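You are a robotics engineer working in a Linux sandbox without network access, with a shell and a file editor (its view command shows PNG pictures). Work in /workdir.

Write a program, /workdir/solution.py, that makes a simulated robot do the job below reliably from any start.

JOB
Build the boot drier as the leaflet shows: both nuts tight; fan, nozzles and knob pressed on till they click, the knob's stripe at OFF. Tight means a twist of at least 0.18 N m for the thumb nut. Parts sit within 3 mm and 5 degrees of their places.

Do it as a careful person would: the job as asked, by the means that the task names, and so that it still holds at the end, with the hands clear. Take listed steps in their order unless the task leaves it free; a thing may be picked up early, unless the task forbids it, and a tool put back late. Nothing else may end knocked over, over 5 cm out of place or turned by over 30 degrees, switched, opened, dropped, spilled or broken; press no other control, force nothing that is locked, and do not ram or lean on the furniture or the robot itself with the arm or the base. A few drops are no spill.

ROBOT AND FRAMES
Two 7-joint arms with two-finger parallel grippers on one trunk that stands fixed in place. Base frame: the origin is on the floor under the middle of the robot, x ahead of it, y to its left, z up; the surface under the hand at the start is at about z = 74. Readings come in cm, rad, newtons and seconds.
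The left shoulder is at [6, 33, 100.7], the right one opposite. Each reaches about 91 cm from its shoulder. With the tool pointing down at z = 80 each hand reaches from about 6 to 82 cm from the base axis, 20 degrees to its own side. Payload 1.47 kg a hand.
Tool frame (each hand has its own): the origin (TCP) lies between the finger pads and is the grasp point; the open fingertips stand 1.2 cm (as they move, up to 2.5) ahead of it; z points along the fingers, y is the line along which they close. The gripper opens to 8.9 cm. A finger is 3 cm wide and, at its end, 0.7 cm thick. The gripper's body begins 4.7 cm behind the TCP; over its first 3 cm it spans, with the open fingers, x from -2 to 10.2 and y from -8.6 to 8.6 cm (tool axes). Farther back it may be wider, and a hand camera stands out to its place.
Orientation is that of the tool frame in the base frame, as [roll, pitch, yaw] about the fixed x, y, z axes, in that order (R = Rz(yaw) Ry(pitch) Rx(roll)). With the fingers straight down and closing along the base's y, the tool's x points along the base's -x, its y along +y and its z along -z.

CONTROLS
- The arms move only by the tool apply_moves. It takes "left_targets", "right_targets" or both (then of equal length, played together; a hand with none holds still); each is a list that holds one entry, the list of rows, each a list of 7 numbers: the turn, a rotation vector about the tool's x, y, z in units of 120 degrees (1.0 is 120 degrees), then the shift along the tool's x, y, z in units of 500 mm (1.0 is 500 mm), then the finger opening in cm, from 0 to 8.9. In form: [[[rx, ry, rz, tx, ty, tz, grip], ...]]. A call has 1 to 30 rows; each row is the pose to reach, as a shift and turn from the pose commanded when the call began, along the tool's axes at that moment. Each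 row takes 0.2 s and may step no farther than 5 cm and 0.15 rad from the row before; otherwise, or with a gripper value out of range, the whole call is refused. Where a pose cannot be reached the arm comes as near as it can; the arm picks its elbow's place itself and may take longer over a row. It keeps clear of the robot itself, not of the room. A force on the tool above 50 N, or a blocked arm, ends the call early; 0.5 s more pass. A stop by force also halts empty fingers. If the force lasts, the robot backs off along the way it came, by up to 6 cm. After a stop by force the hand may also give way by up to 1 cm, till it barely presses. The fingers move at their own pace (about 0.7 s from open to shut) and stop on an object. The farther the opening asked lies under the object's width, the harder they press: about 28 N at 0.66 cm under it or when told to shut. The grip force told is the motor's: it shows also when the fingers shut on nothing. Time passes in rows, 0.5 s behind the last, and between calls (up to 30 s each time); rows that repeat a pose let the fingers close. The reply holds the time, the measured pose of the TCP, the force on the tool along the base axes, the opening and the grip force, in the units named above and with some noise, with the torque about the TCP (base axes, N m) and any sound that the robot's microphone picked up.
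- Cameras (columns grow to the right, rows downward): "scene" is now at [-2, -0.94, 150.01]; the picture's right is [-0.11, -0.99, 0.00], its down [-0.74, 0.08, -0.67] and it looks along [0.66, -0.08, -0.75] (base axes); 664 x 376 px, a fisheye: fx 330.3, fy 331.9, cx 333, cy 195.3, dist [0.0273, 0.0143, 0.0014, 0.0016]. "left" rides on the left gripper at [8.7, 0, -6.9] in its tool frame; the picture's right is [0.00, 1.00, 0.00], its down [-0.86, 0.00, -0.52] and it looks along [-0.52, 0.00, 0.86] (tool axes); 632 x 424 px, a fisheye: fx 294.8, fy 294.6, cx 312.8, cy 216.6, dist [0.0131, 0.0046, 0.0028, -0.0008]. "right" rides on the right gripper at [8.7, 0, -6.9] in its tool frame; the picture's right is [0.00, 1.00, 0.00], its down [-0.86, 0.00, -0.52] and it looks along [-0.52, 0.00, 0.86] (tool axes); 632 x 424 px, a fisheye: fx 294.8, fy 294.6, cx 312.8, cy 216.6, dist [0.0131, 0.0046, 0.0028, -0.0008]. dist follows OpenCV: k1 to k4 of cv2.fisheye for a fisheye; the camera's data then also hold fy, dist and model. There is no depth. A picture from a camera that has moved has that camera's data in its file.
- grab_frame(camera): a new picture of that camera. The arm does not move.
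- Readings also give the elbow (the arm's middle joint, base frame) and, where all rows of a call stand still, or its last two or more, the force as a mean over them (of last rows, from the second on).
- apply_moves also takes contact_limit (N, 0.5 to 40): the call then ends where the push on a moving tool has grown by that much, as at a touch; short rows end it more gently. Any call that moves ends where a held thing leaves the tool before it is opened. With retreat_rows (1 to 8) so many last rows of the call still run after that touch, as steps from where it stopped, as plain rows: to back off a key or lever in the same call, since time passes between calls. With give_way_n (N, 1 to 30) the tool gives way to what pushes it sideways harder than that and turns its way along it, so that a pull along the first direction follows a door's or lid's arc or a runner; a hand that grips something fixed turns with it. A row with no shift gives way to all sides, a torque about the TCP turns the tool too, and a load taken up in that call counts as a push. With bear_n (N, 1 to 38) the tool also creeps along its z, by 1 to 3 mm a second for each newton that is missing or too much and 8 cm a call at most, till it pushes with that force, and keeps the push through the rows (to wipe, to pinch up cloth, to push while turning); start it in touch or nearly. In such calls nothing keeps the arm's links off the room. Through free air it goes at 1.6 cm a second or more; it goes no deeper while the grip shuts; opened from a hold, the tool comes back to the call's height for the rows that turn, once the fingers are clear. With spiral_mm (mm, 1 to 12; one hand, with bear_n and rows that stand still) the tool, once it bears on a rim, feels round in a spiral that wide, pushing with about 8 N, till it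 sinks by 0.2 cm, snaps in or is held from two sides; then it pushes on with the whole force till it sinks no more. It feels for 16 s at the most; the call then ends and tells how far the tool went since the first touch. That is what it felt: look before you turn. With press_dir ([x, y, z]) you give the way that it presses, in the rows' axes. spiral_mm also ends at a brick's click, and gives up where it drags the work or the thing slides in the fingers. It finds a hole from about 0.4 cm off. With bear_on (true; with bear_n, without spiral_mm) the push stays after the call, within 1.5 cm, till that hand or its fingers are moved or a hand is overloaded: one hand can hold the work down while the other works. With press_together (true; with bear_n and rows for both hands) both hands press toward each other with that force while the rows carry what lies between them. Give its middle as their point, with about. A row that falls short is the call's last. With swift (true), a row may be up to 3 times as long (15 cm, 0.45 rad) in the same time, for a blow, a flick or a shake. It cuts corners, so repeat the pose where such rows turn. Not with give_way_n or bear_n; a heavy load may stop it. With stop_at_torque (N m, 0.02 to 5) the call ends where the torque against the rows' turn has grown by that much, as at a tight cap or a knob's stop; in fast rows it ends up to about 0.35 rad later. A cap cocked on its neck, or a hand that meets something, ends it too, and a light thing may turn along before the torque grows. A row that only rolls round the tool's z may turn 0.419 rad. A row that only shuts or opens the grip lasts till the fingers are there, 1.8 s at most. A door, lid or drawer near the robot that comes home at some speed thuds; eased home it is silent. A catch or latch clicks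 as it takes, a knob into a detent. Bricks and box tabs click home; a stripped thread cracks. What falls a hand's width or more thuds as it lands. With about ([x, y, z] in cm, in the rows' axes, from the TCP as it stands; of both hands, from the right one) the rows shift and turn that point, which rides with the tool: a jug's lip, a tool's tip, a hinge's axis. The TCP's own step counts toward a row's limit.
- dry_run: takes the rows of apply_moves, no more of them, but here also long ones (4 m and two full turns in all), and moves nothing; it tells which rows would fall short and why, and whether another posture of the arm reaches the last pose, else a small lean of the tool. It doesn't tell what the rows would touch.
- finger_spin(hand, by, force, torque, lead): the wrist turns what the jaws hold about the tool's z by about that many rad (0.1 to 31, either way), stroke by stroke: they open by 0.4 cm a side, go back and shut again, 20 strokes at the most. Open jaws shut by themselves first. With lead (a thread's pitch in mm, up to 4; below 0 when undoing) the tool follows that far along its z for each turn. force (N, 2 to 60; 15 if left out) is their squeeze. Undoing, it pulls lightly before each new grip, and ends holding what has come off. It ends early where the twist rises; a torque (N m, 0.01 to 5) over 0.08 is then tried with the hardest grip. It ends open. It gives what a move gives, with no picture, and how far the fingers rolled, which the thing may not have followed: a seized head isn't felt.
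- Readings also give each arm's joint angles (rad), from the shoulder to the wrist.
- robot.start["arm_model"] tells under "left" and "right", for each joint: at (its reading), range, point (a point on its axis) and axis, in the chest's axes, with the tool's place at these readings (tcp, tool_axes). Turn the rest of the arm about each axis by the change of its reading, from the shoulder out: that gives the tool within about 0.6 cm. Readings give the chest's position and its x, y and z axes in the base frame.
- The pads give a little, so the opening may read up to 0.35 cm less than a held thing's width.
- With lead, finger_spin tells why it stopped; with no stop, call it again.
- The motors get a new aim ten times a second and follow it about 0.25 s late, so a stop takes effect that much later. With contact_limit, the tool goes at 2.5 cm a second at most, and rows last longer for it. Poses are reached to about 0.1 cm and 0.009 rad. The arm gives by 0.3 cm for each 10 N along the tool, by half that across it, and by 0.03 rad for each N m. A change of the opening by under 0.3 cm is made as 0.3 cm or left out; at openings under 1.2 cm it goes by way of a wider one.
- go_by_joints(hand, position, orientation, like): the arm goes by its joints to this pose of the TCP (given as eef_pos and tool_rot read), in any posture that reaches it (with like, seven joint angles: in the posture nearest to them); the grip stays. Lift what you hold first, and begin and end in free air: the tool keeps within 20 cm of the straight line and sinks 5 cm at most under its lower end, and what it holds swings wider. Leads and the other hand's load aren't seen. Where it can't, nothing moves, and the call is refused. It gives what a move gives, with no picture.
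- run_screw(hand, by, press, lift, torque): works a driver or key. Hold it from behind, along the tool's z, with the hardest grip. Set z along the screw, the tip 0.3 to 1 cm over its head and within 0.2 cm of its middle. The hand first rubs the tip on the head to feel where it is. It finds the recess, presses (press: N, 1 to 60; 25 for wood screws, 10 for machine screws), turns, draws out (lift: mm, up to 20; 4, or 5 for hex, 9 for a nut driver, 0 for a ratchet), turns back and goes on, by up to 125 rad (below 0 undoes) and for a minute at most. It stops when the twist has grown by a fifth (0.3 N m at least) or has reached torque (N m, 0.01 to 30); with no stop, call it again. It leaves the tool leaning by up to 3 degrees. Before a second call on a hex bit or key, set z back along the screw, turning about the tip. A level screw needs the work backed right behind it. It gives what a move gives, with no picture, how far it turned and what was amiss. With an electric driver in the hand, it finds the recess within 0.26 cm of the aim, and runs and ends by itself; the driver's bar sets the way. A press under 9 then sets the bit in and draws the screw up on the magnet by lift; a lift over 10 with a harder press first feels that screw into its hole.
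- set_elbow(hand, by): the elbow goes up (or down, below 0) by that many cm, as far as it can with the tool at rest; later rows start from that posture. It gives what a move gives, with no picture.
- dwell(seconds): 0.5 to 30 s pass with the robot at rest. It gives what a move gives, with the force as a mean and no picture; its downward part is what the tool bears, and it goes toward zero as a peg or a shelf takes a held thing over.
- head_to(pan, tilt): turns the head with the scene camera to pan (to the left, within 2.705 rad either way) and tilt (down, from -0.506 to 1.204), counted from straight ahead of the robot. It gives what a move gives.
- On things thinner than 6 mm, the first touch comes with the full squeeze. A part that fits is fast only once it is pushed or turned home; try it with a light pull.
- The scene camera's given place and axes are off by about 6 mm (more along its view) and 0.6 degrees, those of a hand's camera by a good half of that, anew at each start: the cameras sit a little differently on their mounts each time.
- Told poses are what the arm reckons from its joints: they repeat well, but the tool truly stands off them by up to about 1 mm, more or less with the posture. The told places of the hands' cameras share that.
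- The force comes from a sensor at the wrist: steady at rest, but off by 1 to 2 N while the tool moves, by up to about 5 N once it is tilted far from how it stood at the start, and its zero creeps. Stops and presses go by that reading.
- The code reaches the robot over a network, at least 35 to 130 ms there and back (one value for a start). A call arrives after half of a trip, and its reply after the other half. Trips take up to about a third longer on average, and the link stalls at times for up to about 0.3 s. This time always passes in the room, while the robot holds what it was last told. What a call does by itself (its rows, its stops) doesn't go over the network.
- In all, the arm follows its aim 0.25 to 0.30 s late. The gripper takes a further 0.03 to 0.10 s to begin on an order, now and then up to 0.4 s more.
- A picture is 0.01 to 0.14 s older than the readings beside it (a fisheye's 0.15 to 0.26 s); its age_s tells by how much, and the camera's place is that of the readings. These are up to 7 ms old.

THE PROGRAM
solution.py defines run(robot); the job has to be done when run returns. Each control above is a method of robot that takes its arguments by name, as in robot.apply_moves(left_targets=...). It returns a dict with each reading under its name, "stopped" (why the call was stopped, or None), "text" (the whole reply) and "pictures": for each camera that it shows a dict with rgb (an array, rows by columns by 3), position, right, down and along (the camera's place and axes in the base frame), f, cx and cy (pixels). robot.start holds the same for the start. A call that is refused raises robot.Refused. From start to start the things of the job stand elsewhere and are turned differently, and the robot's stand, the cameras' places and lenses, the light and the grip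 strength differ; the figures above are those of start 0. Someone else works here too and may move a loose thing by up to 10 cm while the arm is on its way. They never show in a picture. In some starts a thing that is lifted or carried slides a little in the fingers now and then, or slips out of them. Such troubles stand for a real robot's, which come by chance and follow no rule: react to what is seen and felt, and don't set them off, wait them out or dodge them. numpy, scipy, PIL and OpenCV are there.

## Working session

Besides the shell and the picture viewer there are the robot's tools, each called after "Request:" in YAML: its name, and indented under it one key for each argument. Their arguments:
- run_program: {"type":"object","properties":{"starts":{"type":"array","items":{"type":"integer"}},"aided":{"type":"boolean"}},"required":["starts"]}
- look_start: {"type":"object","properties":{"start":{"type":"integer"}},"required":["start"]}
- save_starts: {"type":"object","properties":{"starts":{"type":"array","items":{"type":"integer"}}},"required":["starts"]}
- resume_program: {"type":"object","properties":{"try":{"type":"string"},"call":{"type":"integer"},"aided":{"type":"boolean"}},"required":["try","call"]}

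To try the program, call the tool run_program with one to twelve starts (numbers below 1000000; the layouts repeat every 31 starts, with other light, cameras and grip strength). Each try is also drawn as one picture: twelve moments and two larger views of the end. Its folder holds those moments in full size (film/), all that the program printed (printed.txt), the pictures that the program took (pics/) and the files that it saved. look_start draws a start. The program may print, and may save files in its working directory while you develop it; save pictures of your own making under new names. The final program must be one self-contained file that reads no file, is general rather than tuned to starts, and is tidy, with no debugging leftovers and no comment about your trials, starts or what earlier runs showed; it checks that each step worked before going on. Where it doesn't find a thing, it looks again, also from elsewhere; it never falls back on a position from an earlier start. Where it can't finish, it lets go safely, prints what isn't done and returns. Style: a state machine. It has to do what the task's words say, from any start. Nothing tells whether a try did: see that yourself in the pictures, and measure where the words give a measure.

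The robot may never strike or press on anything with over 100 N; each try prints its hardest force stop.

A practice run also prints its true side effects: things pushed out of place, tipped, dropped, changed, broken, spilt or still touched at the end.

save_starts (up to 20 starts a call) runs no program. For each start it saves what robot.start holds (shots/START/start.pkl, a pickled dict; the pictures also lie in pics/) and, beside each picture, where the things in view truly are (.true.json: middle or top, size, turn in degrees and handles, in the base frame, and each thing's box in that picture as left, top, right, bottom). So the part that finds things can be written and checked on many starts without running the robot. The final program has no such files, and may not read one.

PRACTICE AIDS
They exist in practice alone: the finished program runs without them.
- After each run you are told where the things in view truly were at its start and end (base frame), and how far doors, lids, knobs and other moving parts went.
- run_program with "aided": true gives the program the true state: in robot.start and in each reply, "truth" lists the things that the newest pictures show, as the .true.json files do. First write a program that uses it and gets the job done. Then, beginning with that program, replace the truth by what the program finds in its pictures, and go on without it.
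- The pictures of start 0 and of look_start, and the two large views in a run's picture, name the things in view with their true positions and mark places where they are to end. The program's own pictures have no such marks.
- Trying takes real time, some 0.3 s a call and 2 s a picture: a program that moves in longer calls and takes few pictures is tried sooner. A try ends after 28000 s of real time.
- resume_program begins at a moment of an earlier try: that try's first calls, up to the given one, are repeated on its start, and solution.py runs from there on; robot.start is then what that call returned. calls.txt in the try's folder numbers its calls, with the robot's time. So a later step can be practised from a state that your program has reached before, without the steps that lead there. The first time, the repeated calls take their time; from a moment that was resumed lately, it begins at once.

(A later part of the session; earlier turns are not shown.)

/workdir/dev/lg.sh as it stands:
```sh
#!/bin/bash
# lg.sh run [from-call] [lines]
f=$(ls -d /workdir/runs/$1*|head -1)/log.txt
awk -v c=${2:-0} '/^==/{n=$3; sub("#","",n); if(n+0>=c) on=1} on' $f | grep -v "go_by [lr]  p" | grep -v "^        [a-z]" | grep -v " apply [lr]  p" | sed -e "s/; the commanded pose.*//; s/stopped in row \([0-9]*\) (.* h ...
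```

```bash
cd /workdir && cat src/60_site* src/55_holds* src/00_head* src/15_parts*
```

```text
# ---------------------------------------------------------------- the job and how far it has come

# places: where the parts sit on the base; entry: how far a part goes in from where it meets what takes it;
# touch: the force at which it counts as held up on its way in; push: the force that seats it;
# clicks: whether it snaps home; rest: how far above its place it is let go.
Step = collections.namedtuple("Step", "places entry touch push clicks rest", defaults=(False, 0.0))
LEAFLET = {
    "fan": Step([(0, 0, 1.8)], 0.9, 3, 25, True),
    "filter": Step([(x, 0, 0.9) for x in SLOTS], 4.7, 7, 8),
    "cover": Step([(0, 0, RIM)], 2.0, 4, 8),
    "nut": Step([(*at, DECK) for at in STUDS], 0.85, 6, 6, rest=0.7),
    "knob": Step([(*TIMER, 3.95)], 1.1, 3, 25, True),
    "long tube": Step([(*at, DECK) for at in BACK_SOCKETS], 2.5, 4, 10),
    "short tube": Step([(*at, DECK) for at in FRONT_SOCKETS], 2.5, 4, 10),
    "nozzle": Step([(*at, DECK + length - SPIGOT) for sockets, length in zip((BACK_SOCKETS, FRONT_SOCKETS), LENGTH.values())
                    for at in sockets], 1.3, 3, 25, True),
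}


class Seat(Thing):
    """A part at its place in the drier; it rides with the base. A nut fills its seat before it is done."""

    def __init__(self, kind, base, place):
        self.kind, self.shape, self.base, self.place = kind, SHAPES[kind], base, Pose(place)
        self.filled = self.done = False

    @property
    def pose(self):
        return self.base.pose @ self.place


class Site:
    """What is known of the table: its top, the boards, the base with its seats, and the loose parts."""

    def __init__(self):
        self.ground, self.boards, self.loose = Ground(np.ones(Ground.CELLS.shape[:2], bool)), [], []
        self.ghosts = []  # what looked like a part from afar, but not from close by
        self.base = Thing("base", Pose())
        self.seats = [Seat(kind, self.base, place) for kind, step in LEAFLET.items() for place in step.places]

    def drier(self):
        """The base and what shows of the parts in it."""
        hidden = ("fan", "filter", "cover") if self.base.kind == "covered base" else ()
        return [self.base] + [seat for seat in self.seats if seat.filled and seat.kind not in hidden]

    def things(self, *but):
        return [thing for thing in self.boards + self.drier() + self.loose if thing not in but]

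    def next_seats(self):
        """The seats that the leaflet's next step has still to fill."""
        left = [seat for seat in self.seats if not seat.done]
        return [seat for seat in left if seat.kind == left[0].kind]

    def fill(self, seat, part):
        self.loose.remove(part)
        seat.filled, seat.done = True, seat.kind != "nut"
        if seat.kind == "cover":
            self.base.kind, self.base.shape = "covered base", SHAPES["covered base"]

    def take_stock(self, views):
        """Finds the base, what is still in it, the boards and the loose parts anew; tells whether it found the base."""
        search = Search(views, self.things() if self.boards else (), self.ghosts)
        found = search.find(self.base.kind, 1)
        if not found:
            return False
        self.base.pose, self.loose = found[0].pose, []
        for seat in self.drier()[1:]:
            if COLOURS[seat.kind][0] not in (WHITE, DARK) and search.likeness(seat) < 0.15:
                seat.filled = seat.done = False
            else:
                search.accept(seat)
        for kind in [kind for kind in COLOURS if kind in LEAFLET]:
            wanted = sum(seat.kind == kind and not seat.filled for seat in self.seats)
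            found = search.find(kind, wanted) if wanted else []
            self.loose += found
            if len(found) < wanted:
                self.ghosts = [ghost for ghost in self.ghosts if ghost.kind != kind]
            if kind == "cover":
                search.ignore_clutter()
                self.ground, self.boards = search.ground, search.find_boards()
        return True

    def find_again(self, part, views):
        """Updates a loose part's pose from close views; tells whether they show it."""
        search = Search(views, [part], (), self.ground)
        for other in self.things(part):
            search.accept(other)
        found = search.find(part.kind, 1, part)
        if found:
            part.pose = found[0].pose
        else:
            self.ghosts.append(part)
        return bool(found)

    def gap(self, thing, others):
        return min([other.distance(thing.skin).min() for other in others], default=np.inf)

    def room(self, points, things):
        """How far points are from the table, from what is unknown on it and from the things; exact up to 9 cm."""
        room = points[..., 2] - self.ground.read(self.ground.height, points)
        for thing in things:
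            skin = thing.skin
            near = ((points > skin.min(0) - 9) & (points < skin.max(0) + (9, 9, 7))).all(-1)
            room[near] = np.minimum(room[near], thing.distance(points[near]))
        return room

    def overhung(self, thing, but):
        """Whether a loose part lies in the way straight up from the thing."""
        path = thing.skin + np.multiply.outer((1.0, 3.0, 6.0), UP)[:, None]
        return any(other.distance(path).min() < -0.15 for other in self.loose if other is not but)

    def spots(self, part, n):
        """The part at free and level places, n for each way of resting, each with what speaks against the place."""
        ground, shape, found = self.ground, part.shape, []
        others = [thing for thing in self.things(part) if thing not in self.boards]
        cells = ground.CELLS[(ground.inland > 4) & ground.bare]
        cells = cells[(cells[:, 0] < 68) & (np.abs(cells[:, 1]) < 56)]
        outline = shape.points[CHANCE.choice(len(shape.points), 80)] - shape.middle
        for rest, risk in zip(RESTS[part.kind], (0, 2, 3)):
            places = CHANCE.choice(cells, 600)
            places[self.room(places + 0.5 * UP, self.boards) < 0, 2] = LEVELS[1]
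            poses = Pose(places - ((shape.points - shape.middle) @ rest[2]).min() * UP,
                         level(0 * UP, CHANCE.uniform(0, 7, 600)).R @ rest)
            foot = poses.out(outline)
            foot += CHANCE.uniform(0.3, 1.8, (len(outline), 1)) * unit((foot - places[:, None]) * (1 - UP))
            foot[..., 2] = places[:, 2:] + 0.3
            even = (np.abs(self.room(foot, self.boards) - 0.3) < 0.05) & (ground.read(ground.inland, foot) > 2)
            even = even.all(1) & (ground.read(ground.bare, foot).mean(1) > 0.8)
            room = np.min([other.distance(foot + 2 * UP).min(1) for other in others], 0)
            against = risk + 6 * np.exp(-room / 3) + np.linalg.norm(places - (48, 0.7 * part.middle[1], TABLE), axis=1) / 25
            against += 5 * np.exp(-ground.read(ground.inland, places) / (2 + shape.radius))
            against[~even | (room < 2)] = np.inf
            for k in np.argsort(against + CHANCE.uniform(0, 0.5, 600))[:n]:
                drop = CHANCE.choice((0, 0.6)) * (shape.radius < 2.5)
                if against[k] < np.inf:
                    found.append((part.at((poses[k] @ Pose(-shape.middle)).shifted(drop * UP)), against[k] + 2 * drop))
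        return found
# ---------------------------------------------------------------- ways to hold the parts

DOWN = turn([0, np.pi, 0])  # the tool's axes with the fingers straight down
PLAY = 1.2  # how much wider than a part the fingers open for it
NUT, NUT_GRIP = 2.54, 0.55 + tip_ahead(2.54)  # a nut's width, and the height of the TCP over a nut that is turned
END_ON = (45, 60)  # the tilts of a hold in which the camera sees little but the end of what is held
BACK = 5.5  # how far the fingers stand back from a part before and after holding it


@functools.lru_cache(maxsize=None)
def gripper_balls(opening):
    """Balls (x, y, z, radius) that enclose fingers, body, camera and wrist with some margin."""
    finger = [(x, y, 0, 0.12) for x in np.linspace(-1.5, 1.5, 5) for y in (0, 0.76)]
    finger += [(x, 0.38 + 0.04 * k, -0.5 - 0.7 * k, 0.5 + 0.05 * k) for x in (-1.1, -0.4, 0.4, 1.1) for k in range(6)]
    finger += [(x, 0.8, z, 1.15) for x in (-0.7, 0.7) for z in (-5, -6.5)]
    finger += [(0, 1.9, -5.1, 1.3), (0, 1.9, -6.6, 1.3), (0, 3.4, -6.6, 1.5), (0, 3.4, -7.8, 1.5)]
    finger = np.add(finger, (0, opening / 2, tip_ahead(opening), 0))
    body = [(0, y, -7, 3.3) for y in (-3.2, 0, 3.2)] + [(0, y, z, 4.8) for y in (-2, 2) for z in (-11, -14)]
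    body += [(-4.6, 0, -10, 2.8), (6.3, 0, -10, 2.4), (9, 0, -8, 2.8)] + [(0, 0, z, 5.3) for z in (-19, -24, -29)]
    return np.vstack([finger, finger * (1, -1, 1, 1), body])


# The tool's pose in the part's frame, the part's width there and the opening of the fingers before and after.
Hold = collections.namedtuple("Hold", "cost tool width opening")


def pinches(cost, width, point, tilts, depth, frame=UPRIGHT):
    """Holds that close along the frame's y on a point that the tips pass by depth, tilted by so many degrees."""
    point = point * UP if np.isscalar(point) else point
    return [Hold(cost, Pose(point, frame @ turn([0, tilt, 0]) @ DOWN).backed(tip_ahead(width) - depth), width, width + PLAY)
            for tilt in np.radians(tilts)]


def plain_holds(kind):
    any_tilt, slight = range(-165, 181, 15), (0, -12, 12, -24, 24)
    across, lengthwise, both_ways = turn(np.pi / 2 * UP), np.roll(np.eye(3), 1, axis=0), turn(np.outer(circle(2), UP))
    if kind == "nozzle":
        ways = [(0, 2.8, any_tilt, 1.2), (0.4, 2.8, any_tilt, 0.7), (0.6, 2.8, (-135, -60, -45, 45, 60, 135), 0.25),
                (2.5, 1.9, (-105, -90, -75, 75, 90, 105), 0.4)]
        sides = [pinches(cost + 1.2 * (tilt in END_ON), 3.6, height, [tilt], depth)
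                 for cost, height, tilts, depth in ways for tilt in tilts]
        ends = [pinches(2 - depth, 4.8, 2.4, [0], depth, lengthwise @ way) for way in both_ways for depth in (1.1, 0.6)]
        return sum(sides + ends, [])
    if kind in LENGTH:
        return (pinches(0, 2.78, LENGTH[kind] - 3, any_tilt, 1.5) + pinches(0.6, 2.78, LENGTH[kind] - 3, any_tilt, 0.4)
                + pinches(0.6, 2.78, LENGTH[kind] / 2 + 0.5, any_tilt, 0.8))
    if kind == "fan":
        return pinches(0, 1.78, 2.7, [0], 0.7) + pinches(0.6, 1.78, 3, slight[1:], 0.35) + pinches(3, 7.3, 1.2, any_tilt, 0.6)
    if kind == "nut":
        return pinches(0, NUT, 1.0, any_tilt, 0.45) + pinches(1.5, NUT, 1.0, any_tilt, 0.2)
    if kind == "knob":
        return [hold for way in turn(np.outer(circle(18), UP)) for hold in pinches(0, 2.68, 1.3, any_tilt, 0.4, way)]
    if kind == "filter":
        faces = [pinches(abs(y) * 0.6, 1.4, (0, y, 3.5), range(-60, 61, 15), 0.7, across) for y in (0, -3.5, 3.5)]
        edges = [pinches(2 - 2 * bite + abs(tilt), 4.45, (0, y, 2.225), [np.degrees(tilt)],
                         (bite - 1.5 * abs(np.sin(tilt))) / np.cos(tilt), lengthwise)
                 for y, bite, tilt in itertools.product((-4.5, 4.5), (0.45, 0.2), np.radians(range(-45, 46, 15)))]
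        return sum(faces + edges, [])
    if kind == "base":
        return [hold for side, way in itertools.product((-1, 1), both_ways) for hold in
                pinches(0, 0.4, (0, 7.3 * side, 4.9), slight, 0.6, way)
                + pinches(0.5, 0.4, (11.3 * side, -4, 4.9), slight, 0.6, across @ way)]
    handle = 1.6 + RIM * (kind in BASES)
    return [hold for way in both_ways for hold in pinches(0, 1.3, handle, [0], 0.8, way)
            + pinches(0.5, 1.3, handle, slight[1:], 0.35, way) + pinches(1.5, 4.2, handle, slight, 0.35, across @ way)]


@functools.lru_cache(maxsize=None)
def holds_of(kind, cramped=False):
    """The ways to hold a part; for a cramped place also those at the pads' sides and with the fingers barely open."""
    offsets = (0, -0.6, 0.6, -1.1, 1.1)[:5 if cramped else 3 if kind in ("nut", "knob") else 1]
    holds = [Hold(cost + 2 * abs(offset) + 2 * less, tool @ Pose((offset, 0, 0)), width, opening - less)
             for cost, tool, width, opening in plain_holds(kind) for offset in offsets for less in (0, 0.6)[:1 + cramped]]
    return [hold for hold in holds if (SHAPES[kind].distance(hold.tool.out(gripper_balls(hold.opening)[:, :3]))
                                       > gripper_balls(hold.opening)[:, 3] - 0.1).all()]


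def twins_of(kind):
    """The moves that leave a part as it was."""
    if kind == "filter":
        return Pose(SHAPES[kind].middle, turn(np.pi * np.eye(4, 3, -1))) @ Pose(-SHAPES[kind].middle)
    return level(0 * UP, circle(1 if kind in (*BASES, "knob") else 2 if kind == "cover" else 24))
"""Builds the boot drier: fan, filters, cover, nuts, knob, long tubes, short tubes, nozzles.

Lengths are in cm, angles in rad, forces in N. Every part is found in the hand cameras' pictures by
fitting its shape, and every step is a state that checks its own result before the next one begins.
"""
import collections
import functools
import itertools
import operator

import cv2
import numpy as np
from scipy import ndimage
from scipy.spatial.transform import Rotation

UP = np.array([0.0, 0.0, 1.0])
HANDS = ("left", "right")
CHANCE = np.random.default_rng(1)


# ---------------------------------------------------------------- geometry

def unit(v):
    v = np.asarray(v, float)
    return v / (np.linalg.norm(v, axis=-1, keepdims=True) + 1e-12)


def turn(vector):
    vector = np.array(vector, float)
    return Rotation.from_rotvec(vector.reshape(-1, 3)).as_matrix().reshape(vector.shape + (3,))


def turn_vector(R):
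    return Rotation.from_matrix(np.array(R).reshape(-1, 3, 3)).as_rotvec().reshape(R.shape[:-1])


def turn_onto(a, b):
    """The smallest turn that takes direction a to direction b."""
    axis = np.cross(a, b) + 1e-7 * np.cross(a, [0.6, 0.7, 0.39])
    return turn(unit(axis * 1e6) * angle_between(a, b)[..., None])


def angle_between(a, b):
    return np.arctan2(np.linalg.norm(np.cross(a, b), axis=-1), np.sum(np.multiply(a, b), axis=-1))


class Pose:
    """A place and three axes, or an array of them; poses chain with @."""

    def __init__(self, p=(0, 0, 0), R=np.eye(3)):
        p, R = np.array(p, float), np.array(R, float)
        many = np.broadcast_shapes(p.shape[:-1], R.shape[:-2])
        self.p, self.R = np.broadcast_to(p, many + (3,)), np.broadcast_to(R, many + (3, 3))

    def __matmul__(self, other):
        return Pose((self.R @ other.p[..., None])[..., 0] + self.p, self.R @ other.R)

    def __getitem__(self, index):
        return Pose(self.p[index], self.R[index])

    def __len__(self):
        return len(self.p)

    def flat(self):
        return Pose(self.p.reshape(-1, 3), self.R.reshape(-1, 3, 3))

    def inverse(self):
        return Pose(-(self.p[..., None, :] @ self.R)[..., 0, :], np.swapaxes(self.R, -1, -2))

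    def out(self, points):
        points = np.asarray(points, float)
        return points @ np.swapaxes(self.R, -1, -2) + (self.p if points.ndim == 1 else self.p[..., None, :])

    def into(self, points):
        return (np.asarray(points, float) - self.p) @ self.R

    def shifted(self, shift):
        return Pose(self.p + shift, self.R)

    def backed(self, distance):
        return self.shifted(-np.asarray(distance)[..., None] * self.z)

    @property
    def z(self):
        return self.R[..., 2]

    @property
    def yaw(self):
        return np.arctan2(self.R[..., 1, 0], self.R[..., 0, 0])


def level(p, yaw=0.0):
    return Pose(p, turn(np.multiply.outer(yaw, UP)))


def joined(poses):
    poses = [pose.flat() for pose in poses]
    return Pose(np.concatenate([pose.p for pose in poses]), np.concatenate([pose.R for pose in poses]))


def circle(n):
    return np.arange(n) * 2 * np.pi / n


# ---------------------------------------------------------------- the parts
# The base's x runs along its length and its y away from the timer panel; a part's z points up as it is built in.

TABLE = 74.0
LEVELS = TABLE + np.array([0.0, 0.9, 1.7])
RIM, DECK = 5.6, 6.05
STUDS = [(-9.8, 0.0), (9.8, 0.0)]
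SLOTS = [-6.2, 6.2]
TIMER = (7.0, -10.2)
BACK_SOCKETS = [(-5.0, 4.2), (5.0, 4.2)]
FRONT_SOCKETS = [(-5.0, -4.2), (5.0, -4.2)]
LENGTH = {"long tube": 15.2, "short tube": 10.2}
SPIGOT = 1.2


def tube_shape(paint, length):
    return Shape(turned=[(paint, 0, 0, [(1.27, 0), (1.39, 0.3), (1.39, length - SPIGOT)]),
                         (DARK, 0, 0, [(1.0, length - SPIGOT), (1.0, length)])], pitch=0.25)


def cover_solids(z):
    sockets = BACK_SOCKETS + FRONT_SOCKETS
    return ([(DARK, 0, 0, 11.5, 7.5, z, z + 0.45), (DARK, 0, 0, 2.1, 0.65, z + 0.45, z + 2.55)],
            [(DARK, *at, [(1.78, z + 0.45), (1.78, z + 2.9)]) for at in sockets],
            [(*at, 1.41, z + 2.9, 1) for at in sockets] + [(*at, 0.39, z + 0.45, 1) for at in STUDS])


def base_shape(covered):
    boxes = [(TEAL, 0, -10, 11.5, 2.5, 0, 3.85)]
    turned = [(GREY, *TIMER, [(0.26, 3.85), (0.26, 4.9)])] + [(GREY, *at, [(0.28, RIM), (0.28, 7.6)]) for at in STUDS]
    if covered:
        lid = cover_solids(RIM)
        return Shape(boxes + [(WHITE, 0, 0, 11.5, 7.5, 0, RIM)] + lid[0], turned + lid[1], lid[2], pitch=0.35)
    boxes += [(WHITE, 0, 0, 11.5, 7.5, 0, 0.9)]
    boxes += [box for s in (-1, 1) for box in ((WHITE, 0, s * 7.3, 11.5, 0.2, 0, RIM), (WHITE, s * 11.3, 0, 0.2, 7.5, 0, RIM))]
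    boxes += [(WHITE, x + d, y, 0.17, 0.5, 0.9, 4.5) for x in SLOTS for d in (-0.92, 0.92) for y in (-6.7, 6.7)]
    turned += [(GREY, 0, 0, [(2.0, 0.9), (2.0, 1.78)]), (GREY, 0, 0, [(0.26, 1.78), (0.26, 2.55)])]
    return Shape(boxes, turned + [(WHITE, *at, [(0.8, 0.9), (0.8, RIM)]) for at in STUDS], pitch=0.4)


SHAPES = {
    "base": base_shape(False),
    "covered base": base_shape(True),
    "cover": Shape(*cover_solids(0), pitch=0.35),
    "fan": Shape(turned=[(ORANGE, 0, 0, [(3.8, 0), (3.8, 0.22)]), (ORANGE, 0, 0, [(0.89, 0.22), (0.89, 3.4)])],
                 rings=[(0, 0, 0.28, 3.4, 1)], vague=[(ORANGE, 0, 0, [(3.75, 0.3), (3.65, 1.8)])], pitch=0.2),
    "filter": Shape([(GREEN, 0, 0, 0.7, 7.05, 0, 4.45)] + [(DARK, x, 0, 0.01, 5.85, 0.73, 3.73) for x in (-0.7, 0.7)],
                    pitch=0.25),
    "nut": Shape(turned=[(BRASS, 0, 0, [(0.7, 0), (0.7, 0.5)]), (BRASS, 0, 0, [(1.27, 0.5), (1.27, 1.5)])],
                 rings=[(0, 0, 0.29, 1.5, 1), (0, 0, 0.29, 0, -1)], pitch=0.15),
    "knob": Shape([(WHITE, -0.61, 0, 0.67, 0.17, 1.9, 2.01)], [(DARK, 0, 0, [(1.38, 0), (1.28, 2.0)])], pitch=0.15),
    "stripe": Shape([(WHITE, -0.63, 0, 0.67, 0.16, 1.97, 2.01)], pitch=0.06),
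    "long tube": tube_shape(TEAL, LENGTH["long tube"]),
    "short tube": tube_shape(WHITE, LENGTH["short tube"]),
    "nozzle": Shape(turned=[(ORANGE, 0, 0, [(1.6, 0), (1.6, 1.2), (1.8, 1.8), (1.8, 3.83), (1.4, 4.52), (0.7, 4.8)])],
                    rings=[(0, 0, 1.07, 0, -1)], pitch=0.2),
    "tube board": Shape([(WOOD, 0, 0, 16, 12, 0, 0.9), (WOOD, 8.3, 4, 6.8, 7, 0.9, 2.7)],
                        rings=[(x, y, 1.45, 2.7, 1) for x in (4.5, 11.5) for y in (0.5, 7.5)], pitch=0.5),
    "cover board": Shape([(WOOD, 0, 0, 16, 13, 0, 0.9)] + [(WOOD, 7.5, y, 6.5, 0.45, 0.9, 1.7) for y in (-7.3, 7.3)]
                         + [(WOOD, x + d, 4, 0.15, 3, 0.9, 1.9) for x in (-5, -11.5) for d in (-0.9, 0.9)], pitch=0.5),
}
BASES = ("base", "covered base")
BOARDS = {"tube board": 0, "cover board": 57}  # about how far to the left of the tube board each one lies
```

```bash
cd /workdir && dev/lg.sh 019_start13 0 2000 | grep -n -i -E "snag|stopp|survey|recover|missed" | head -60
```

```text
1:== survey #0 0s
125:!! SNAG the fingers missed the nut
126:== recover #152 311s
128:== survey #154 314s
402:!! SNAG the right arm stopped: stopped (right hand): the force on the tool passed its limit at 50 N (the readings are from after the stop)
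403:== recover #429 1145s
413:== survey #438 1167s
485:!! SNAG the nozzle doesn't go in
486:== recover #511 1347s
496:== survey #519 1361s
533:!! SNAG the right arm stopped: TOUCH4
534:== recover #582 1476s
539:!! SNAG the nozzle has slid too far in the fingers
540:== recover #587 1485s
550:== survey #595 1502s
561:!! SNAG the right arm stopped: TOUCH2
562:== recover #634 1571s
```

View /workdir/runs/019_start13/film.png

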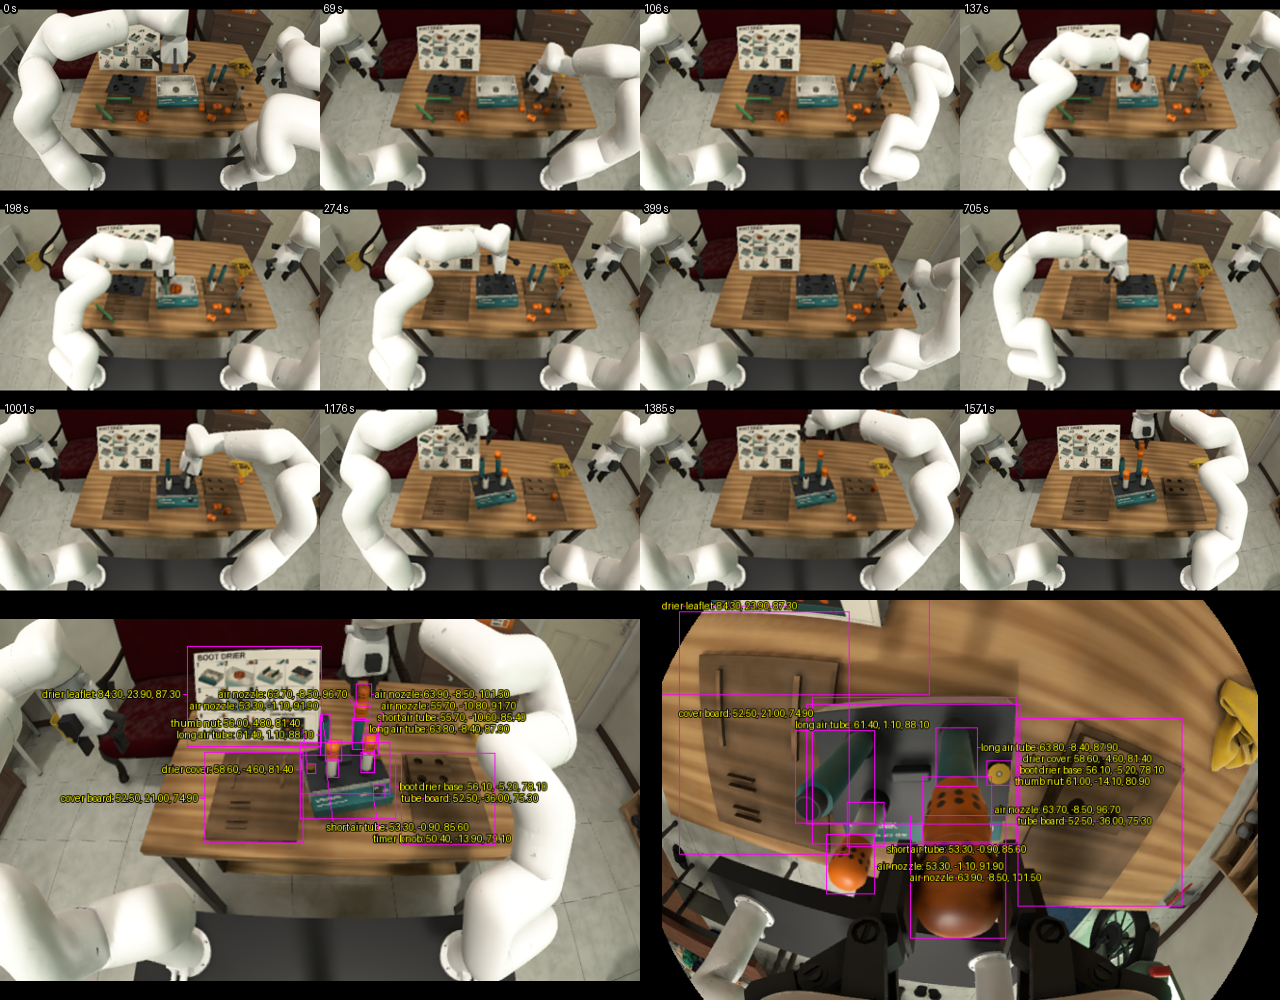

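```bash
cd /workdir && awk '/^==/{n=$3; sub("#","",n); if(n+0>=400) on=1; if(n+0>=445) exit} on' runs/019_start13/log.txt | cut -c1-260
```

```text
== pick #400 1083s cpu 211 wall 3185
      #401 1088s apply r  p[ 57.82 -13.84 107.35] F[-0.3 -0.2  0. ] w4.76   
      #402 1090s go_by r  p[ 44.62 -27.42  83.7 ] F[-0.5  0.3 -0.7] w4.76   
    confirm [0.1s] True sup [0.71, 0.71] moved [-0.05 -0.13  0.01] nozzle [ 44.81 -29.77  76.71] tilt 90.1 yaw 94.8 | err [ 0.11 -0.07  0.01] true tilt 90 yaw 6.0
      #404 1094s apply r {'contact_limit': 6} p[ 44.71 -28.94  78.41] F[-0.6  0.3 -0.2] w4.76   
      #405 1096s apply r  p[ 44.71 -28.93  78.41] F[-0.7  0.2 -0.5] w3.52   
      #406 1098s apply r {'contact_limit': 15} p[ 44.75 -28.92  81.4 ] F[-0.8  0.1 -0.9] w3.52   
== carry #406 1098s cpu 211 wall 3209
      #407 1099s apply r  p[ 44.77 -28.89  83.47] F[-0.4  0.6 -0.5] w3.52   
      #408 1101s go_by r  p[ 41.95 -22.82  84.52] F[ 0.1 -0.2  0.3] w3.52   
      #409 1102s go_by r  p[ 52.04 -14.52  98.1 ] F[0.6 0.1 1.3] w3.52   
      #410 1104s apply r {'contact_limit': 8} p[ 53.34 -13.98  96.1 ] F[0.5 0.4 1.2] w3.52   
    refit_load [0.8s] sup 0.55 best 0.58 shift [ 0.03 -0.02 -0.04] turn [ 0.   -0.23  0.  ] nozzle [ 53.25 -12.31  95.3 ] tilt 0.3 yaw -86.8 | err [ 0.05 -0.01 -0.  ] true tilt 0 yaw -75.0
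    confirm [0.1s] True sup [0.54, 0.54] moved [ 0.04 -0.23 -0.  ] covered base [54.69 -7.44 78.25] tilt 0.0 yaw -86.5 | err [ 0.09 -0.04] true tilt 0 yaw -87.0
    refit_seat [0.2s] sup [0.54, 0.54, 0.71] goal [ 53.36 -12.52  89.05] moved [ 0.13 -0.22 -0.01]
      #412 1107s apply r {'contact_limit': 6} p[ 53.44 -14.15  94.35] F[ 0.6 -0.2  1.6] w3.52   
    refit_load [0.9s] sup 0.54 best 0.56 shift [ 0.   -0.01 -0.01] turn [-0.    0.01 -0.  ] nozzle [ 53.34 -12.49  93.56] tilt 0.0 yaw -86.6 | err [ 0.04  0.01 -0.04] true tilt 0 yaw -74.0
    confirm [0.2s] True sup [0.57, 0.57] moved [-0.01 -0.02 -0.  ] covered base [54.68 -7.46 78.25] tilt 0.0 yaw -86.5 | err [ 0.08 -0.06] true tilt 0 yaw -87.0
    refit_seat [0.2s] sup [0.57, 0.57, 0.71] goal [ 53.35 -12.54  89.05] moved [-0.02 -0.02 -0.  ]
      #414 1110s apply r {'contact_limit': 6} p[ 53.45 -14.16  93.8 ] F[0.5 0.4 1. ] w3.52   
== insert #414 1110s cpu 214 wall 3250
      #415 1111s apply r {'contact_limit': 3} p[ 53.5  -14.16  93.25] F[0.4 0.  2.3] w3.52  stopped in row 6 (right hand): the force on the tool changed by as much as was asked; the commanded pose now lies on the row's line, as far along as the tool got 
    height [0.0s] 1.01
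    height [0.0s] 1.01
      #416 1115s apply r {'bear_n': 25, 'spiral_mm': 3.5} p[ 53.6  -14.2   92.19] F[ 0.5 -0.1  3.2] w3.48 {'the right tool went since the first touch': [0.06, -0.07, -0.92], 'heard': 'snap'} stopped in row 2 (right hand): it sank and bears again, or is held fr
== release #416 1115s cpu 214 wall 3275
      #417 1116s apply r  p[ 53.6  -14.19  92.18] F[ 0.9 -0.2  1.4] w4.8   
      #418 1118s apply r  p[ 54.01 -19.55  93.26] F[ 0.6 -0.1  1.4] w4.8   
== verify #418 1118s cpu 214 wall 3284
    confirm [0.2s] True sup [0.66, 0.66] moved [ 0.02  0.03 -0.  ] covered base [54.7  -7.43 78.25] tilt 0.0 yaw -86.6 | err [ 0.1  -0.03] true tilt 0 yaw -87.0
    seen_height [0.4s] 0.07 sup [0.66, 0.66, 0.74, 0.74, 0.74, 0.29] nozzle [ 53.3  -12.52  91.45] tilt 0.0 yaw -86.6 | err [-0.   -0.12 -0.05] true tilt 0 yaw -74.0
    build_in [1.9s] nozzle right tool tilt 45/45 from [ 68.44 -52.1   75.8 ] to [61.1  -2.05 94.04] SEAT width 3.6 open 4.8 holdcost 0.6 hold p [-1.54  0.    4.34]
== pick #419 1118s cpu 216 wall 3289
      #420 1122s apply r  p[ 54.01 -19.53  99.16] F[ 0.7 -0.1  1.6] w4.8   
      #421 1124s go_by r  p[ 52.6  -44.16  79.91] F[ 0.  -0.3  0.2] w4.8   
      #422 1126s go_by r  p[ 60.28 -51.57  89.27] F[-0.8 -0.4 -1. ] w4.8   
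      #423 1130s apply r {'contact_limit': 8} p[ 60.21 -51.63  81.22] F[-1.1 -0.1 -0.4] w4.8   
    confirm [0.1s] True sup [0.8, 0.8] moved [-0.04 -0.03  0.  ] nozzle [ 66.01 -51.98  75.8 ] tilt 90.0 yaw 176.7 | err [ 0.11 -0.08  0.1 ] true tilt 90 yaw 86.0
      #425 1134s apply r {'contact_limit': 6} p[ 64.09 -51.85  77.32] F[-0.9 -0.2 -0.1] w4.8   
      #426 1135s apply r  p[ 64.09 -51.87  77.33] F[-1.  -0.3 -0.4] w3.48   
      #427 1137s apply r {'contact_limit': 15} p[ 64.07 -51.88  80.31] F[-1.  -0.2 -0.7] w3.48   
== carry #427 1137s cpu 217 wall 3329
      #428 1141s apply r  p[ 54.06 -48.6   95.3 ] F[-0.8 -0.4 -1.1] w3.48   
      #429 1145s go_by r  p[62.59 -9.9  99.77] F[-0.4 -0.5  1.1] w3.48  stopped (right hand): the force on the tool passed its limit at 50 N (the readings are from after the stop); the commanded pose is now the measured one 
!! SNAG the right arm stopped: stopped (right hand): the force on the tool passed its limit at 50 N (the readings are from after the stop); the commanded pose is now the measured one
== recover #429 1145s cpu 219 wall 3355
      #430 1147s apply r {'contact_limit': 15} p[ 62.52  -9.84 101.69] F[-0.5  0.  -0.7] w3.48   
    put_down [5.8s] nozzle right tool tilt 45/45 from [ 68.44 -52.1   75.8 ] to [ 51.  -42.   74.9] spot tilt 0 width 3.6 open 4.8 holdcost 0.6 hold p [-1.54  0.    4.34]
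== carry #430 1147s cpu 224 wall 3373
      #431 1154s apply r  p[ 58.56 -11.39 107.59] F[-1.2 -0.3 -1.2] w3.48   
      #432 1157s go_by r  p[ 57.22 -32.75  90.91] F[-0.2  0.7 -0.5] w3.48   
      #433 1159s go_by r  p[ 51.52 -43.48  82.55] F[0.3 0.1 0.6] w3.48   
    refit_load [1.0s] sup 0.83 best 0.83 shift [-0.    0.    0.04] turn [-0.   -0.01  0.  ] nozzle [ 50.98 -42.02  80.6 ] tilt 0.1 yaw 110.0 | err [ 0.08 -0.02  0.  ] true tilt 0 yaw 5.0
      #435 1162s apply r {'contact_limit': 6} p[ 51.53 -43.44  80.01] F[0.6 0.  0.7] w3.48   
== set_down #435 1162s cpu 226 wall 3407
      #436 1164s apply r {'contact_limit': 3} p[ 51.57 -43.46  79.26] F[0.4 0.4 1.4] w3.48  stopped in row 8 (right hand): the force on the tool changed by as much as was asked; the commanded pose now lies on the row's line, as far along as the tool got 
    height [0.0s] 0.01
== release #436 1164s cpu 226 wall 3411
      #437 1165s apply r  p[ 51.56 -43.45  79.26] F[0.5 0.6 0.9] w4.76   
      #438 1167s apply r  p[ 52.86 -47.09  83.17] F[0.3 0.3 1.1] w4.76   
== survey #438 1167s cpu 226 wall 3416
      #439 1168s apply l  p[ 38.    46.05 110.01] F[0.3 0.  0.2] w8.88   
      #440 1171s go_by r  p[ 38.01 -46.04 110.02] F[-0.1  0.4 -0.2] w4.76   
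      #441 1173s go_by l  p[ 36.55   3.9  108.5 ] F[ 0.  -0.1  0.1] w8.88   
      #443 1176s go_by l  p[ 59.15   3.03 108.49] F[ 0.5 -0.2  0. ] w8.88   
      #445 1178s go_by l  p[ 60.9   22.74 108.51] F[ 0.2 -0.1  0.1] w8.88   
      #447 1181s go_by l  p[ 36.02  23.2  108.51] F[0.  0.1 0.3] w8.88   
      #449 1184s go_by l  p[ 58.89  43.09 108.5 ] F[ 0.2 -0.1  0.1] w8.88   
      #451 1186s go_by l  p[ 35.99  42.78 108.5 ] F[ 0.2 -0.1  0.3] w8.88   
      #453 1188s apply r  p[ 38.04 -45.96 110.  ] F[-0.2  0.1 -0.4] w8.88   
      #454 1189s go_by l  p[ 38.08  46.04 110.03] F[ 0.1 -0.2 -0.1] w8.88   
      #455 1192s go_by r  p[ 36.47  -4.   108.54] F[ 0.1 -0.1 -0.1] w8.88   
      #457 1194s go_by r  p[ 59.22  -3.2  108.43] F[-0.3 -0.1 -0.4] w8.88   
      #459 1196s go_by r  p[ 60.91 -22.89 108.5 ] F[-0.2  0.1 -0.3] w8.88   
      #461 1199s go_by r  p[ 36.04 -23.19 108.57] F[-0.5 -0.1 -0.3] w8.88   
      #463 1202s go_by r  p[ 58.88 -43.12 108.52] F[ 0.  -0.5 -0.3] w8.88   
      #465 1204s go_by r  p[ 36.01 -42.74 108.52] F[-0.2  0.  -0.4] w8.88   
    take_stock [15.0s] True
        covered base [56.05 -5.04 78.25] tilt 0.0 yaw -75.4 | err [0.05 0.16] true tilt 1 yaw -75.0
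        nozzle [ 51.  -41.9  77.3] tilt 0.0 yaw 124.7 | err [0.  0.1 0. ] true tilt 0 yaw 5.0
        nozzle [ 37.79 -25.37  76.7 ] tilt 90.0 yaw 152.8 | err [-0.01  0.23 -0.  ] true tilt 90 yaw -27.0
```

```bash
cd /workdir && cat dev/hooks.py dev/hooks2.py dev/lib.py
```

```text
# ---- dev hooks
import pickle, time, resource, io, traceback, base64, zlib
np.set_printoptions(precision=2, suppress=True, linewidth=200)
COUNT=collections.Counter(); LOGF = None; T0=time.time()
def log(*a): print(*a, file=LOGF, flush=True)
NAMES={'boot drier base':'base','charcoal filter':'filter','drier cover':'cover','short air tube':'short tube','long air tube':'long tube','fan wheel':'fan','thumb nut':'nut','air nozzle':'nozzle','timer knob':'knob'}
class Spy:
    def __init__(s, robot): s.r=robot; s.n=globals().get('CALL0',0); s.start=robot.start; s.Refused=robot.Refused; s.t=0; s.truth=None
    def __getattr__(s, name):
        f=getattr(s.r, name)
        def call(**k):
            try: r=f(**k)
            except s.Refused as e:
                log('      REFUSED', name, {a:b for a,b in k.items() if 'targets' not in a}, e); raise
            s.n+=1; s.t=r.get('time', s.t)
            if name=='grab_frame':
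                s.truth=r.get('truth'); r['pictures'][k['camera']]['call']=s.n; return r
            h=k.get('hand') or ('left' if 'left_targets' in k else 'right')
            extra={a:b for a,b in r.items() if a in('heard',) or 'since the first' in a}
            opts={a:b for a,b in k.items() if a not in('left_targets','right_targets','hand','position','orientation','like','press_dir')}
            short='short' in r['text'] or 'reach' in r['text']
            log(f"      #{s.n} {s.t:.0f}s {name[:5]} {h[0]} {opts or ''} p{np.array(r[h+'_eef_pos'])} F{np.array(r[h+'_contact_force'])} w{r[h+'_gripper_width']}", extra or '', r['stopped'] or '',
                [l for l in r['text'].split('\n') if 'short' in l or 'reach' in l or 'rolled' in l or 'slid' in l] or '')
            r.pop('truth',None)
            return r
        return call
class P(pickle.Pickler):
    def persistent_id(s,o):
        if isinstance(o,Spy): return ('robot',0)
        if isinstance(o,Shape):
            for k,v in SHAPES.items():
                if v is o: return ('shape',k)
        if isinstance(o,type) and globals().get(o.__name__) is o: return ('class',o.__name__)
class U(pickle.Unpickler):
    def persistent_load(s,p): return SPY if p[0]=='robot' else SHAPES[p[1]] if p[0]=='shape' else globals()[p[1]]
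def dump(name,o):
    b=io.BytesIO(); P(b).dump(o); open(name,'wb').write(zlib.compress(b.getvalue()))
def undump(b): return U(io.BytesIO(zlib.decompress(b))).load()
def deg(v): return np.degrees(v)
def told(thing):
    s=f"{thing.kind} {thing.middle} tilt {deg(angle_between(thing.pose.z,UP)):.1f} yaw {deg(thing.pose.yaw):.1f}"
    kind=thing.kind.replace('covered ','')
    T=[t for t in SPY.truth or [] if NAMES.get(t['name'])==kind]
    if T:
        c=thing.pose.out((0,-2.5,0)) if kind=='base' else thing.middle
        t=min(T,key=lambda t:np.linalg.norm(np.array(t['centre'])-c)); e=c-np.array(t['centre'])
        s+=f" | err {e[:2] if kind=='base' else e} true tilt {t['tilt']} yaw {t['yaw']}"
    return s
_shot=Arm.shot
def shot(s):
    r=_shot(s); dump(f'v{SPY.n:04d}.pk',dict(pic={k:v for k,v in r[0].items() if k!='rgb'},tool=r[1],opening=r[2],hand=s.hand,camera=s.camera,truth=SPY.truth,load=s.load)); return r
Arm.shot=shot
SUP=[]; _fit=fit
def fit(*a,**k):
    r=_fit(*a,**k); SUP.append(round(r,2)); return r
def wrap(cls,name,after,before=None):
    f=getattr(cls,name)
    def g(s,*a,**k):
        SUP.clear(); t=time.process_time(); b=before(s,*a) if before else None
        try: r=f(s,*a,**k)
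        except Snag as e: log('   ',name,'SNAG',e,SUP[-5:]); raise
        log('   ',name,f'[{time.process_time()-t:.1f}s]',after(s,r,b,*a)); return r
    g.__name__=name; setattr(cls,name,g)
def dmove(m):
    if m is None: return 'NONE'
    a,b=[deg(angle_between((p@m.hold.tool).z,-UP)) for p in(m.start,m.goal)]
    return f"{m.part.kind} {m.arm.hand} tool tilt {a:.0f}/{b:.0f} from {m.start.p} to {m.goal.p} {'SEAT' if m.seat else 'spot tilt %.0f'%deg(angle_between(m.goal.z,UP))} width {m.hold.width} open {m.hold.opening:.1f} holdcost {m.hold.cost:.1f} hold p {m.hold.tool.p}"
wrap(Site,'take_stock',lambda s,r,b,v:f'{r}\n'+'\n'.join('        '+told(t) for t in [s.base]+s.loose))
wrap(Site,'find_again',lambda s,r,b,p,v:f'{r} moved {p.middle-b} '+told(p),lambda s,p,v:p.middle)
for n in('build_in','set_aside','slide','put_down'): wrap(Planner,n,lambda s,r,b,*a:dmove(r))
exec(HOOKS2)
_run=run
def run(robot):
    global LOGF,SPY,Job
    LOGF=open('log.txt','w'); SPY=Spy(robot); t0=time.time(); J=Job
    def wrap_state(name):
        f=getattr(J,name)
        def g(s):
            if name!='choose': log(f'== {name} #{SPY.n} {SPY.t:.0f}s cpu {time.process_time():.0f} wall {time.time()-t0:.0f}')
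            for arm in s.arms: arm.reply={k:v for k,v in arm.reply.items() if k not in('pictures','truth')}
            dump(f's{SPY.n:04d}_{name}.pk',s)
            COUNT[name]+=1
            if STOP(s,name): raise StopIteration
            try: return f(s)
            except Snag as e: log('!! SNAG',e); raise
        g.__name__=name; setattr(J,name,g)
    for name in STATES: wrap_state(name)
    if RESUME:
        job=undump(base64.b64decode(RESUME[1]))
        for arm in job.arms: arm.reply=robot.start
        first=getattr(job,RESUME[0]); choose=job.choose
        def once(): del job.choose; return first()
        job.choose=once; Job=lambda robot:job
    try: _run(SPY)
    except StopIteration: pass
    except Exception: log(traceback.format_exc()); print(traceback.format_exc()[-700:])
    print(f'sim {SPY.t:.0f}s calls {SPY.n} cpu {time.process_time():.0f} wall {time.time()-t0:.0f} rss {resource.getrusage(0).ru_maxrss/1024:.0f}MB')
STATES='choose survey inspect sight pick carry insert set_down drag release verify tighten recover finish'.split()
wrap(Job,'confirm',lambda s,r,b,v,t,o:f'{r} sup {SUP} moved {t.middle-b} '+told(t),lambda s,v,t,o:t.middle)
def dload(s,r,b,v):
    d=s.arm.load.pose.R@b.pose.R.T
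    return f'sup {SUP[0]} best {max(SUP)} shift {s.arm.load.middle-b.middle} turn {deg(turn_vector(d))} '+told(r)
wrap(Job,'refit_load',dload,lambda s,v:s.arm.load.at(s.arm.load.pose))
wrap(Job,'refit_seat',lambda s,r,b,*a:f'sup {SUP} goal {r.p} moved {r.p-s.goal.p}')
wrap(Job,'seen_height',lambda s,r,b,seat,*a:f'{r:.2f} sup {SUP} '+told(seat))
wrap(Job,'height',lambda s,r,b:f'{r:.2f}')
wrap(Planner,'drag',lambda s,r,b,*a:f'{r[0].hand} {r[1].p} shift {r[2]}')
import os
os.environ["OMP_NUM_THREADS"]=os.environ["OPENBLAS_NUM_THREADS"]="1"
import pickle,glob,sys,time
for f in sorted(glob.glob('/workdir/src/*.py')): exec(compile(open(f).read(),f,'exec'))
np.set_printoptions(precision=2,suppress=True,linewidth=170)
SURVEYS={int(r.split('start')[1]):r for r in sorted(glob.glob('/workdir/runs/008_*')+glob.glob('/workdir/runs/011_*')+glob.glob('/workdir/runs/012_*'))}
NAMES={'boot drier base':'base','charcoal filter':'filter','drier cover':'cover','short air tube':'short tube','long air tube':'long tube','fan wheel':'fan','thumb nut':'nut','air nozzle':'nozzle','timer knob':'knob'}
def shot(f,h):
    d=pickle.load(open(f,'rb')); l=d['last']
    return d['pic'],Pose(l[h+'_eef_pos'],Rotation.from_euler('xyz',l[h+'_tool_rot']).as_matrix()),l[h+'_gripper_width']
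def survey(n):
    V=[];cal={}
    for h in HANDS:
        S=[shot(f,h) for f in sorted(glob.glob(f'{SURVEYS[n]}/{h[0]}_*.pkl'))]; cal[h]=calibrate(S); V+=[View(*s,*cal[h]) for s in S]
    return V,cal
def truths(n): return [(NAMES[t['name']],np.array(t['centre']),t['yaw'],t['tilt']) for t in pickle.load(open(f'/workdir/shots/{n%31}/all.pkl','rb')) if t['name'] in NAMES]
PAL=np.array([(80,130,170),(50,70,110),(0,128,255),(0,255,255),(0,0,255),(200,180,0),(0,255,0),(255,255,255),(150,150,150),(50,50,50),(120,0,120)],np.uint8)
def overlay(v,things,zoom=2,box=None,gam=.75,at=None):
    im=(255*(v.rgb[...,::-1]/255.)**gam).astype(np.uint8); im=cv2.resize(im,None,fx=zoom,fy=zoom,interpolation=cv2.INTER_CUBIC)
    for th in things:
        W=th.pose.out(th.shape.edges(th.pose.into(v.camera.p))[0]); W=W[v.shows(W,[o for o in things if o is not th and 'board' not in o.kind])]
        for p in (v.pixels(W)+.5)*zoom-.5: cv2.circle(im,(int(p[0]*16),int(p[1]*16)),12,(255,0,255),-1,cv2.LINE_AA,4)
    if box:
        c=(v.pixels(things[0].middle if at is None else np.array(at,float))+.5)*zoom; im=cv2.getRectSubPix(im,box,(float(c[0]),float(c[1])))
    return im
import io,zlib
class _U(pickle.Unpickler):
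    def persistent_load(s,p): return None if p[0]=='robot' else SHAPES[p[1]] if p[0]=='shape' else globals()[p[1]]
def undump(f): return _U(io.BytesIO(zlib.decompress(open(f,'rb').read()))).load()
def rundir(r): return r if '/' in r else glob.glob(f'/workdir/runs/{r}')[0]
def loadview(r,n):
    r=rundir(r); d=undump(f'{r}/v{n:04d}.pk'); vs=sorted(glob.glob(r+'/v*.pk')); f=sorted(glob.glob(r+'/pics/*.png'),key=lambda f:int(os.path.basename(f).split('_')[0]))[-len(vs):][vs.index(f'{r}/v{n:04d}.pk')]
    pic={**d['pic'],'rgb':cv2.imread(f)[...,::-1].copy()}
    v=View(pic,d['tool'],d['opening'],*(d['camera'] or loadstate(r,60).arms[HANDS.index(d['hand'])].camera)); v.d=d; v.pic=pic; return v
def loadstate(r,n):
    """the last state saved at or before call n"""
    fs=[f for f in glob.glob(rundir(r)+'/s0*.pk')+glob.glob(rundir(r)+'/s1*.pk') if int(os.path.basename(f)[1:5])<=n]
    return undump(max(fs,key=lambda f:(int(os.path.basename(f)[1:5]),'choose' not in f)))
def tile(ims,cols,name='a'):
    h,w=max(i.shape[0] for i in ims),max(i.shape[1] for i in ims); rows=-(-len(ims)//cols); o=np.zeros((rows*h,cols*w,3),np.uint8)
    for k,i in enumerate(ims): o[k//cols*h:k//cols*h+i.shape[0],k%cols*w:k%cols*w+i.shape[1]]=i
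    cv2.imwrite(f'/workdir/pics/{name}.png',o)

def viewnums(r,a=0,b=9999): return [n for n in sorted(int(f[-7:-3]) for f in glob.glob(rundir(r)+'/v*.pk')) if a<=n<=b]
def runsurvey(r):
    V=[];ns=viewnums(r)[:12]
    for h in HANDS:
        W=[v for v in (loadview(r,n) for n in ns) if v.d['hand']==h and v.tool.p[2]>103]; S=[(v.pic,v.tool,v.d['opening']) for v in W]; cal=calibrate(S); V+=[View(*s,*cal) for s in S]
    return V
def score(site,n):
    TR=truths(n); out=[]; worst=0
    for t in [site.base]+site.loose:
        c=t.pose.out((0,-2.5,3.8)) if t.kind=='base' else t.middle
        k,p,y,tilt=min((x for x in TR if x[0]==t.kind),key=lambda x:np.linalg.norm(x[1]-c)); e=np.linalg.norm(p-c); mine=np.degrees(angle_between(t.pose.z,UP))
        if t.kind=='filter': mine=min(mine,180-mine); tilt=min(tilt,180-tilt)
        if e>.45 or abs(mine-tilt)>8: out.append(f'{t.kind} at {c} err {e:.2f} tilt {mine:.0f} vs {tilt}')
        else: worst=max(worst,e)
    return f'n={len(site.loose)} worst {worst:.2f} '+'; '.join(out)
```

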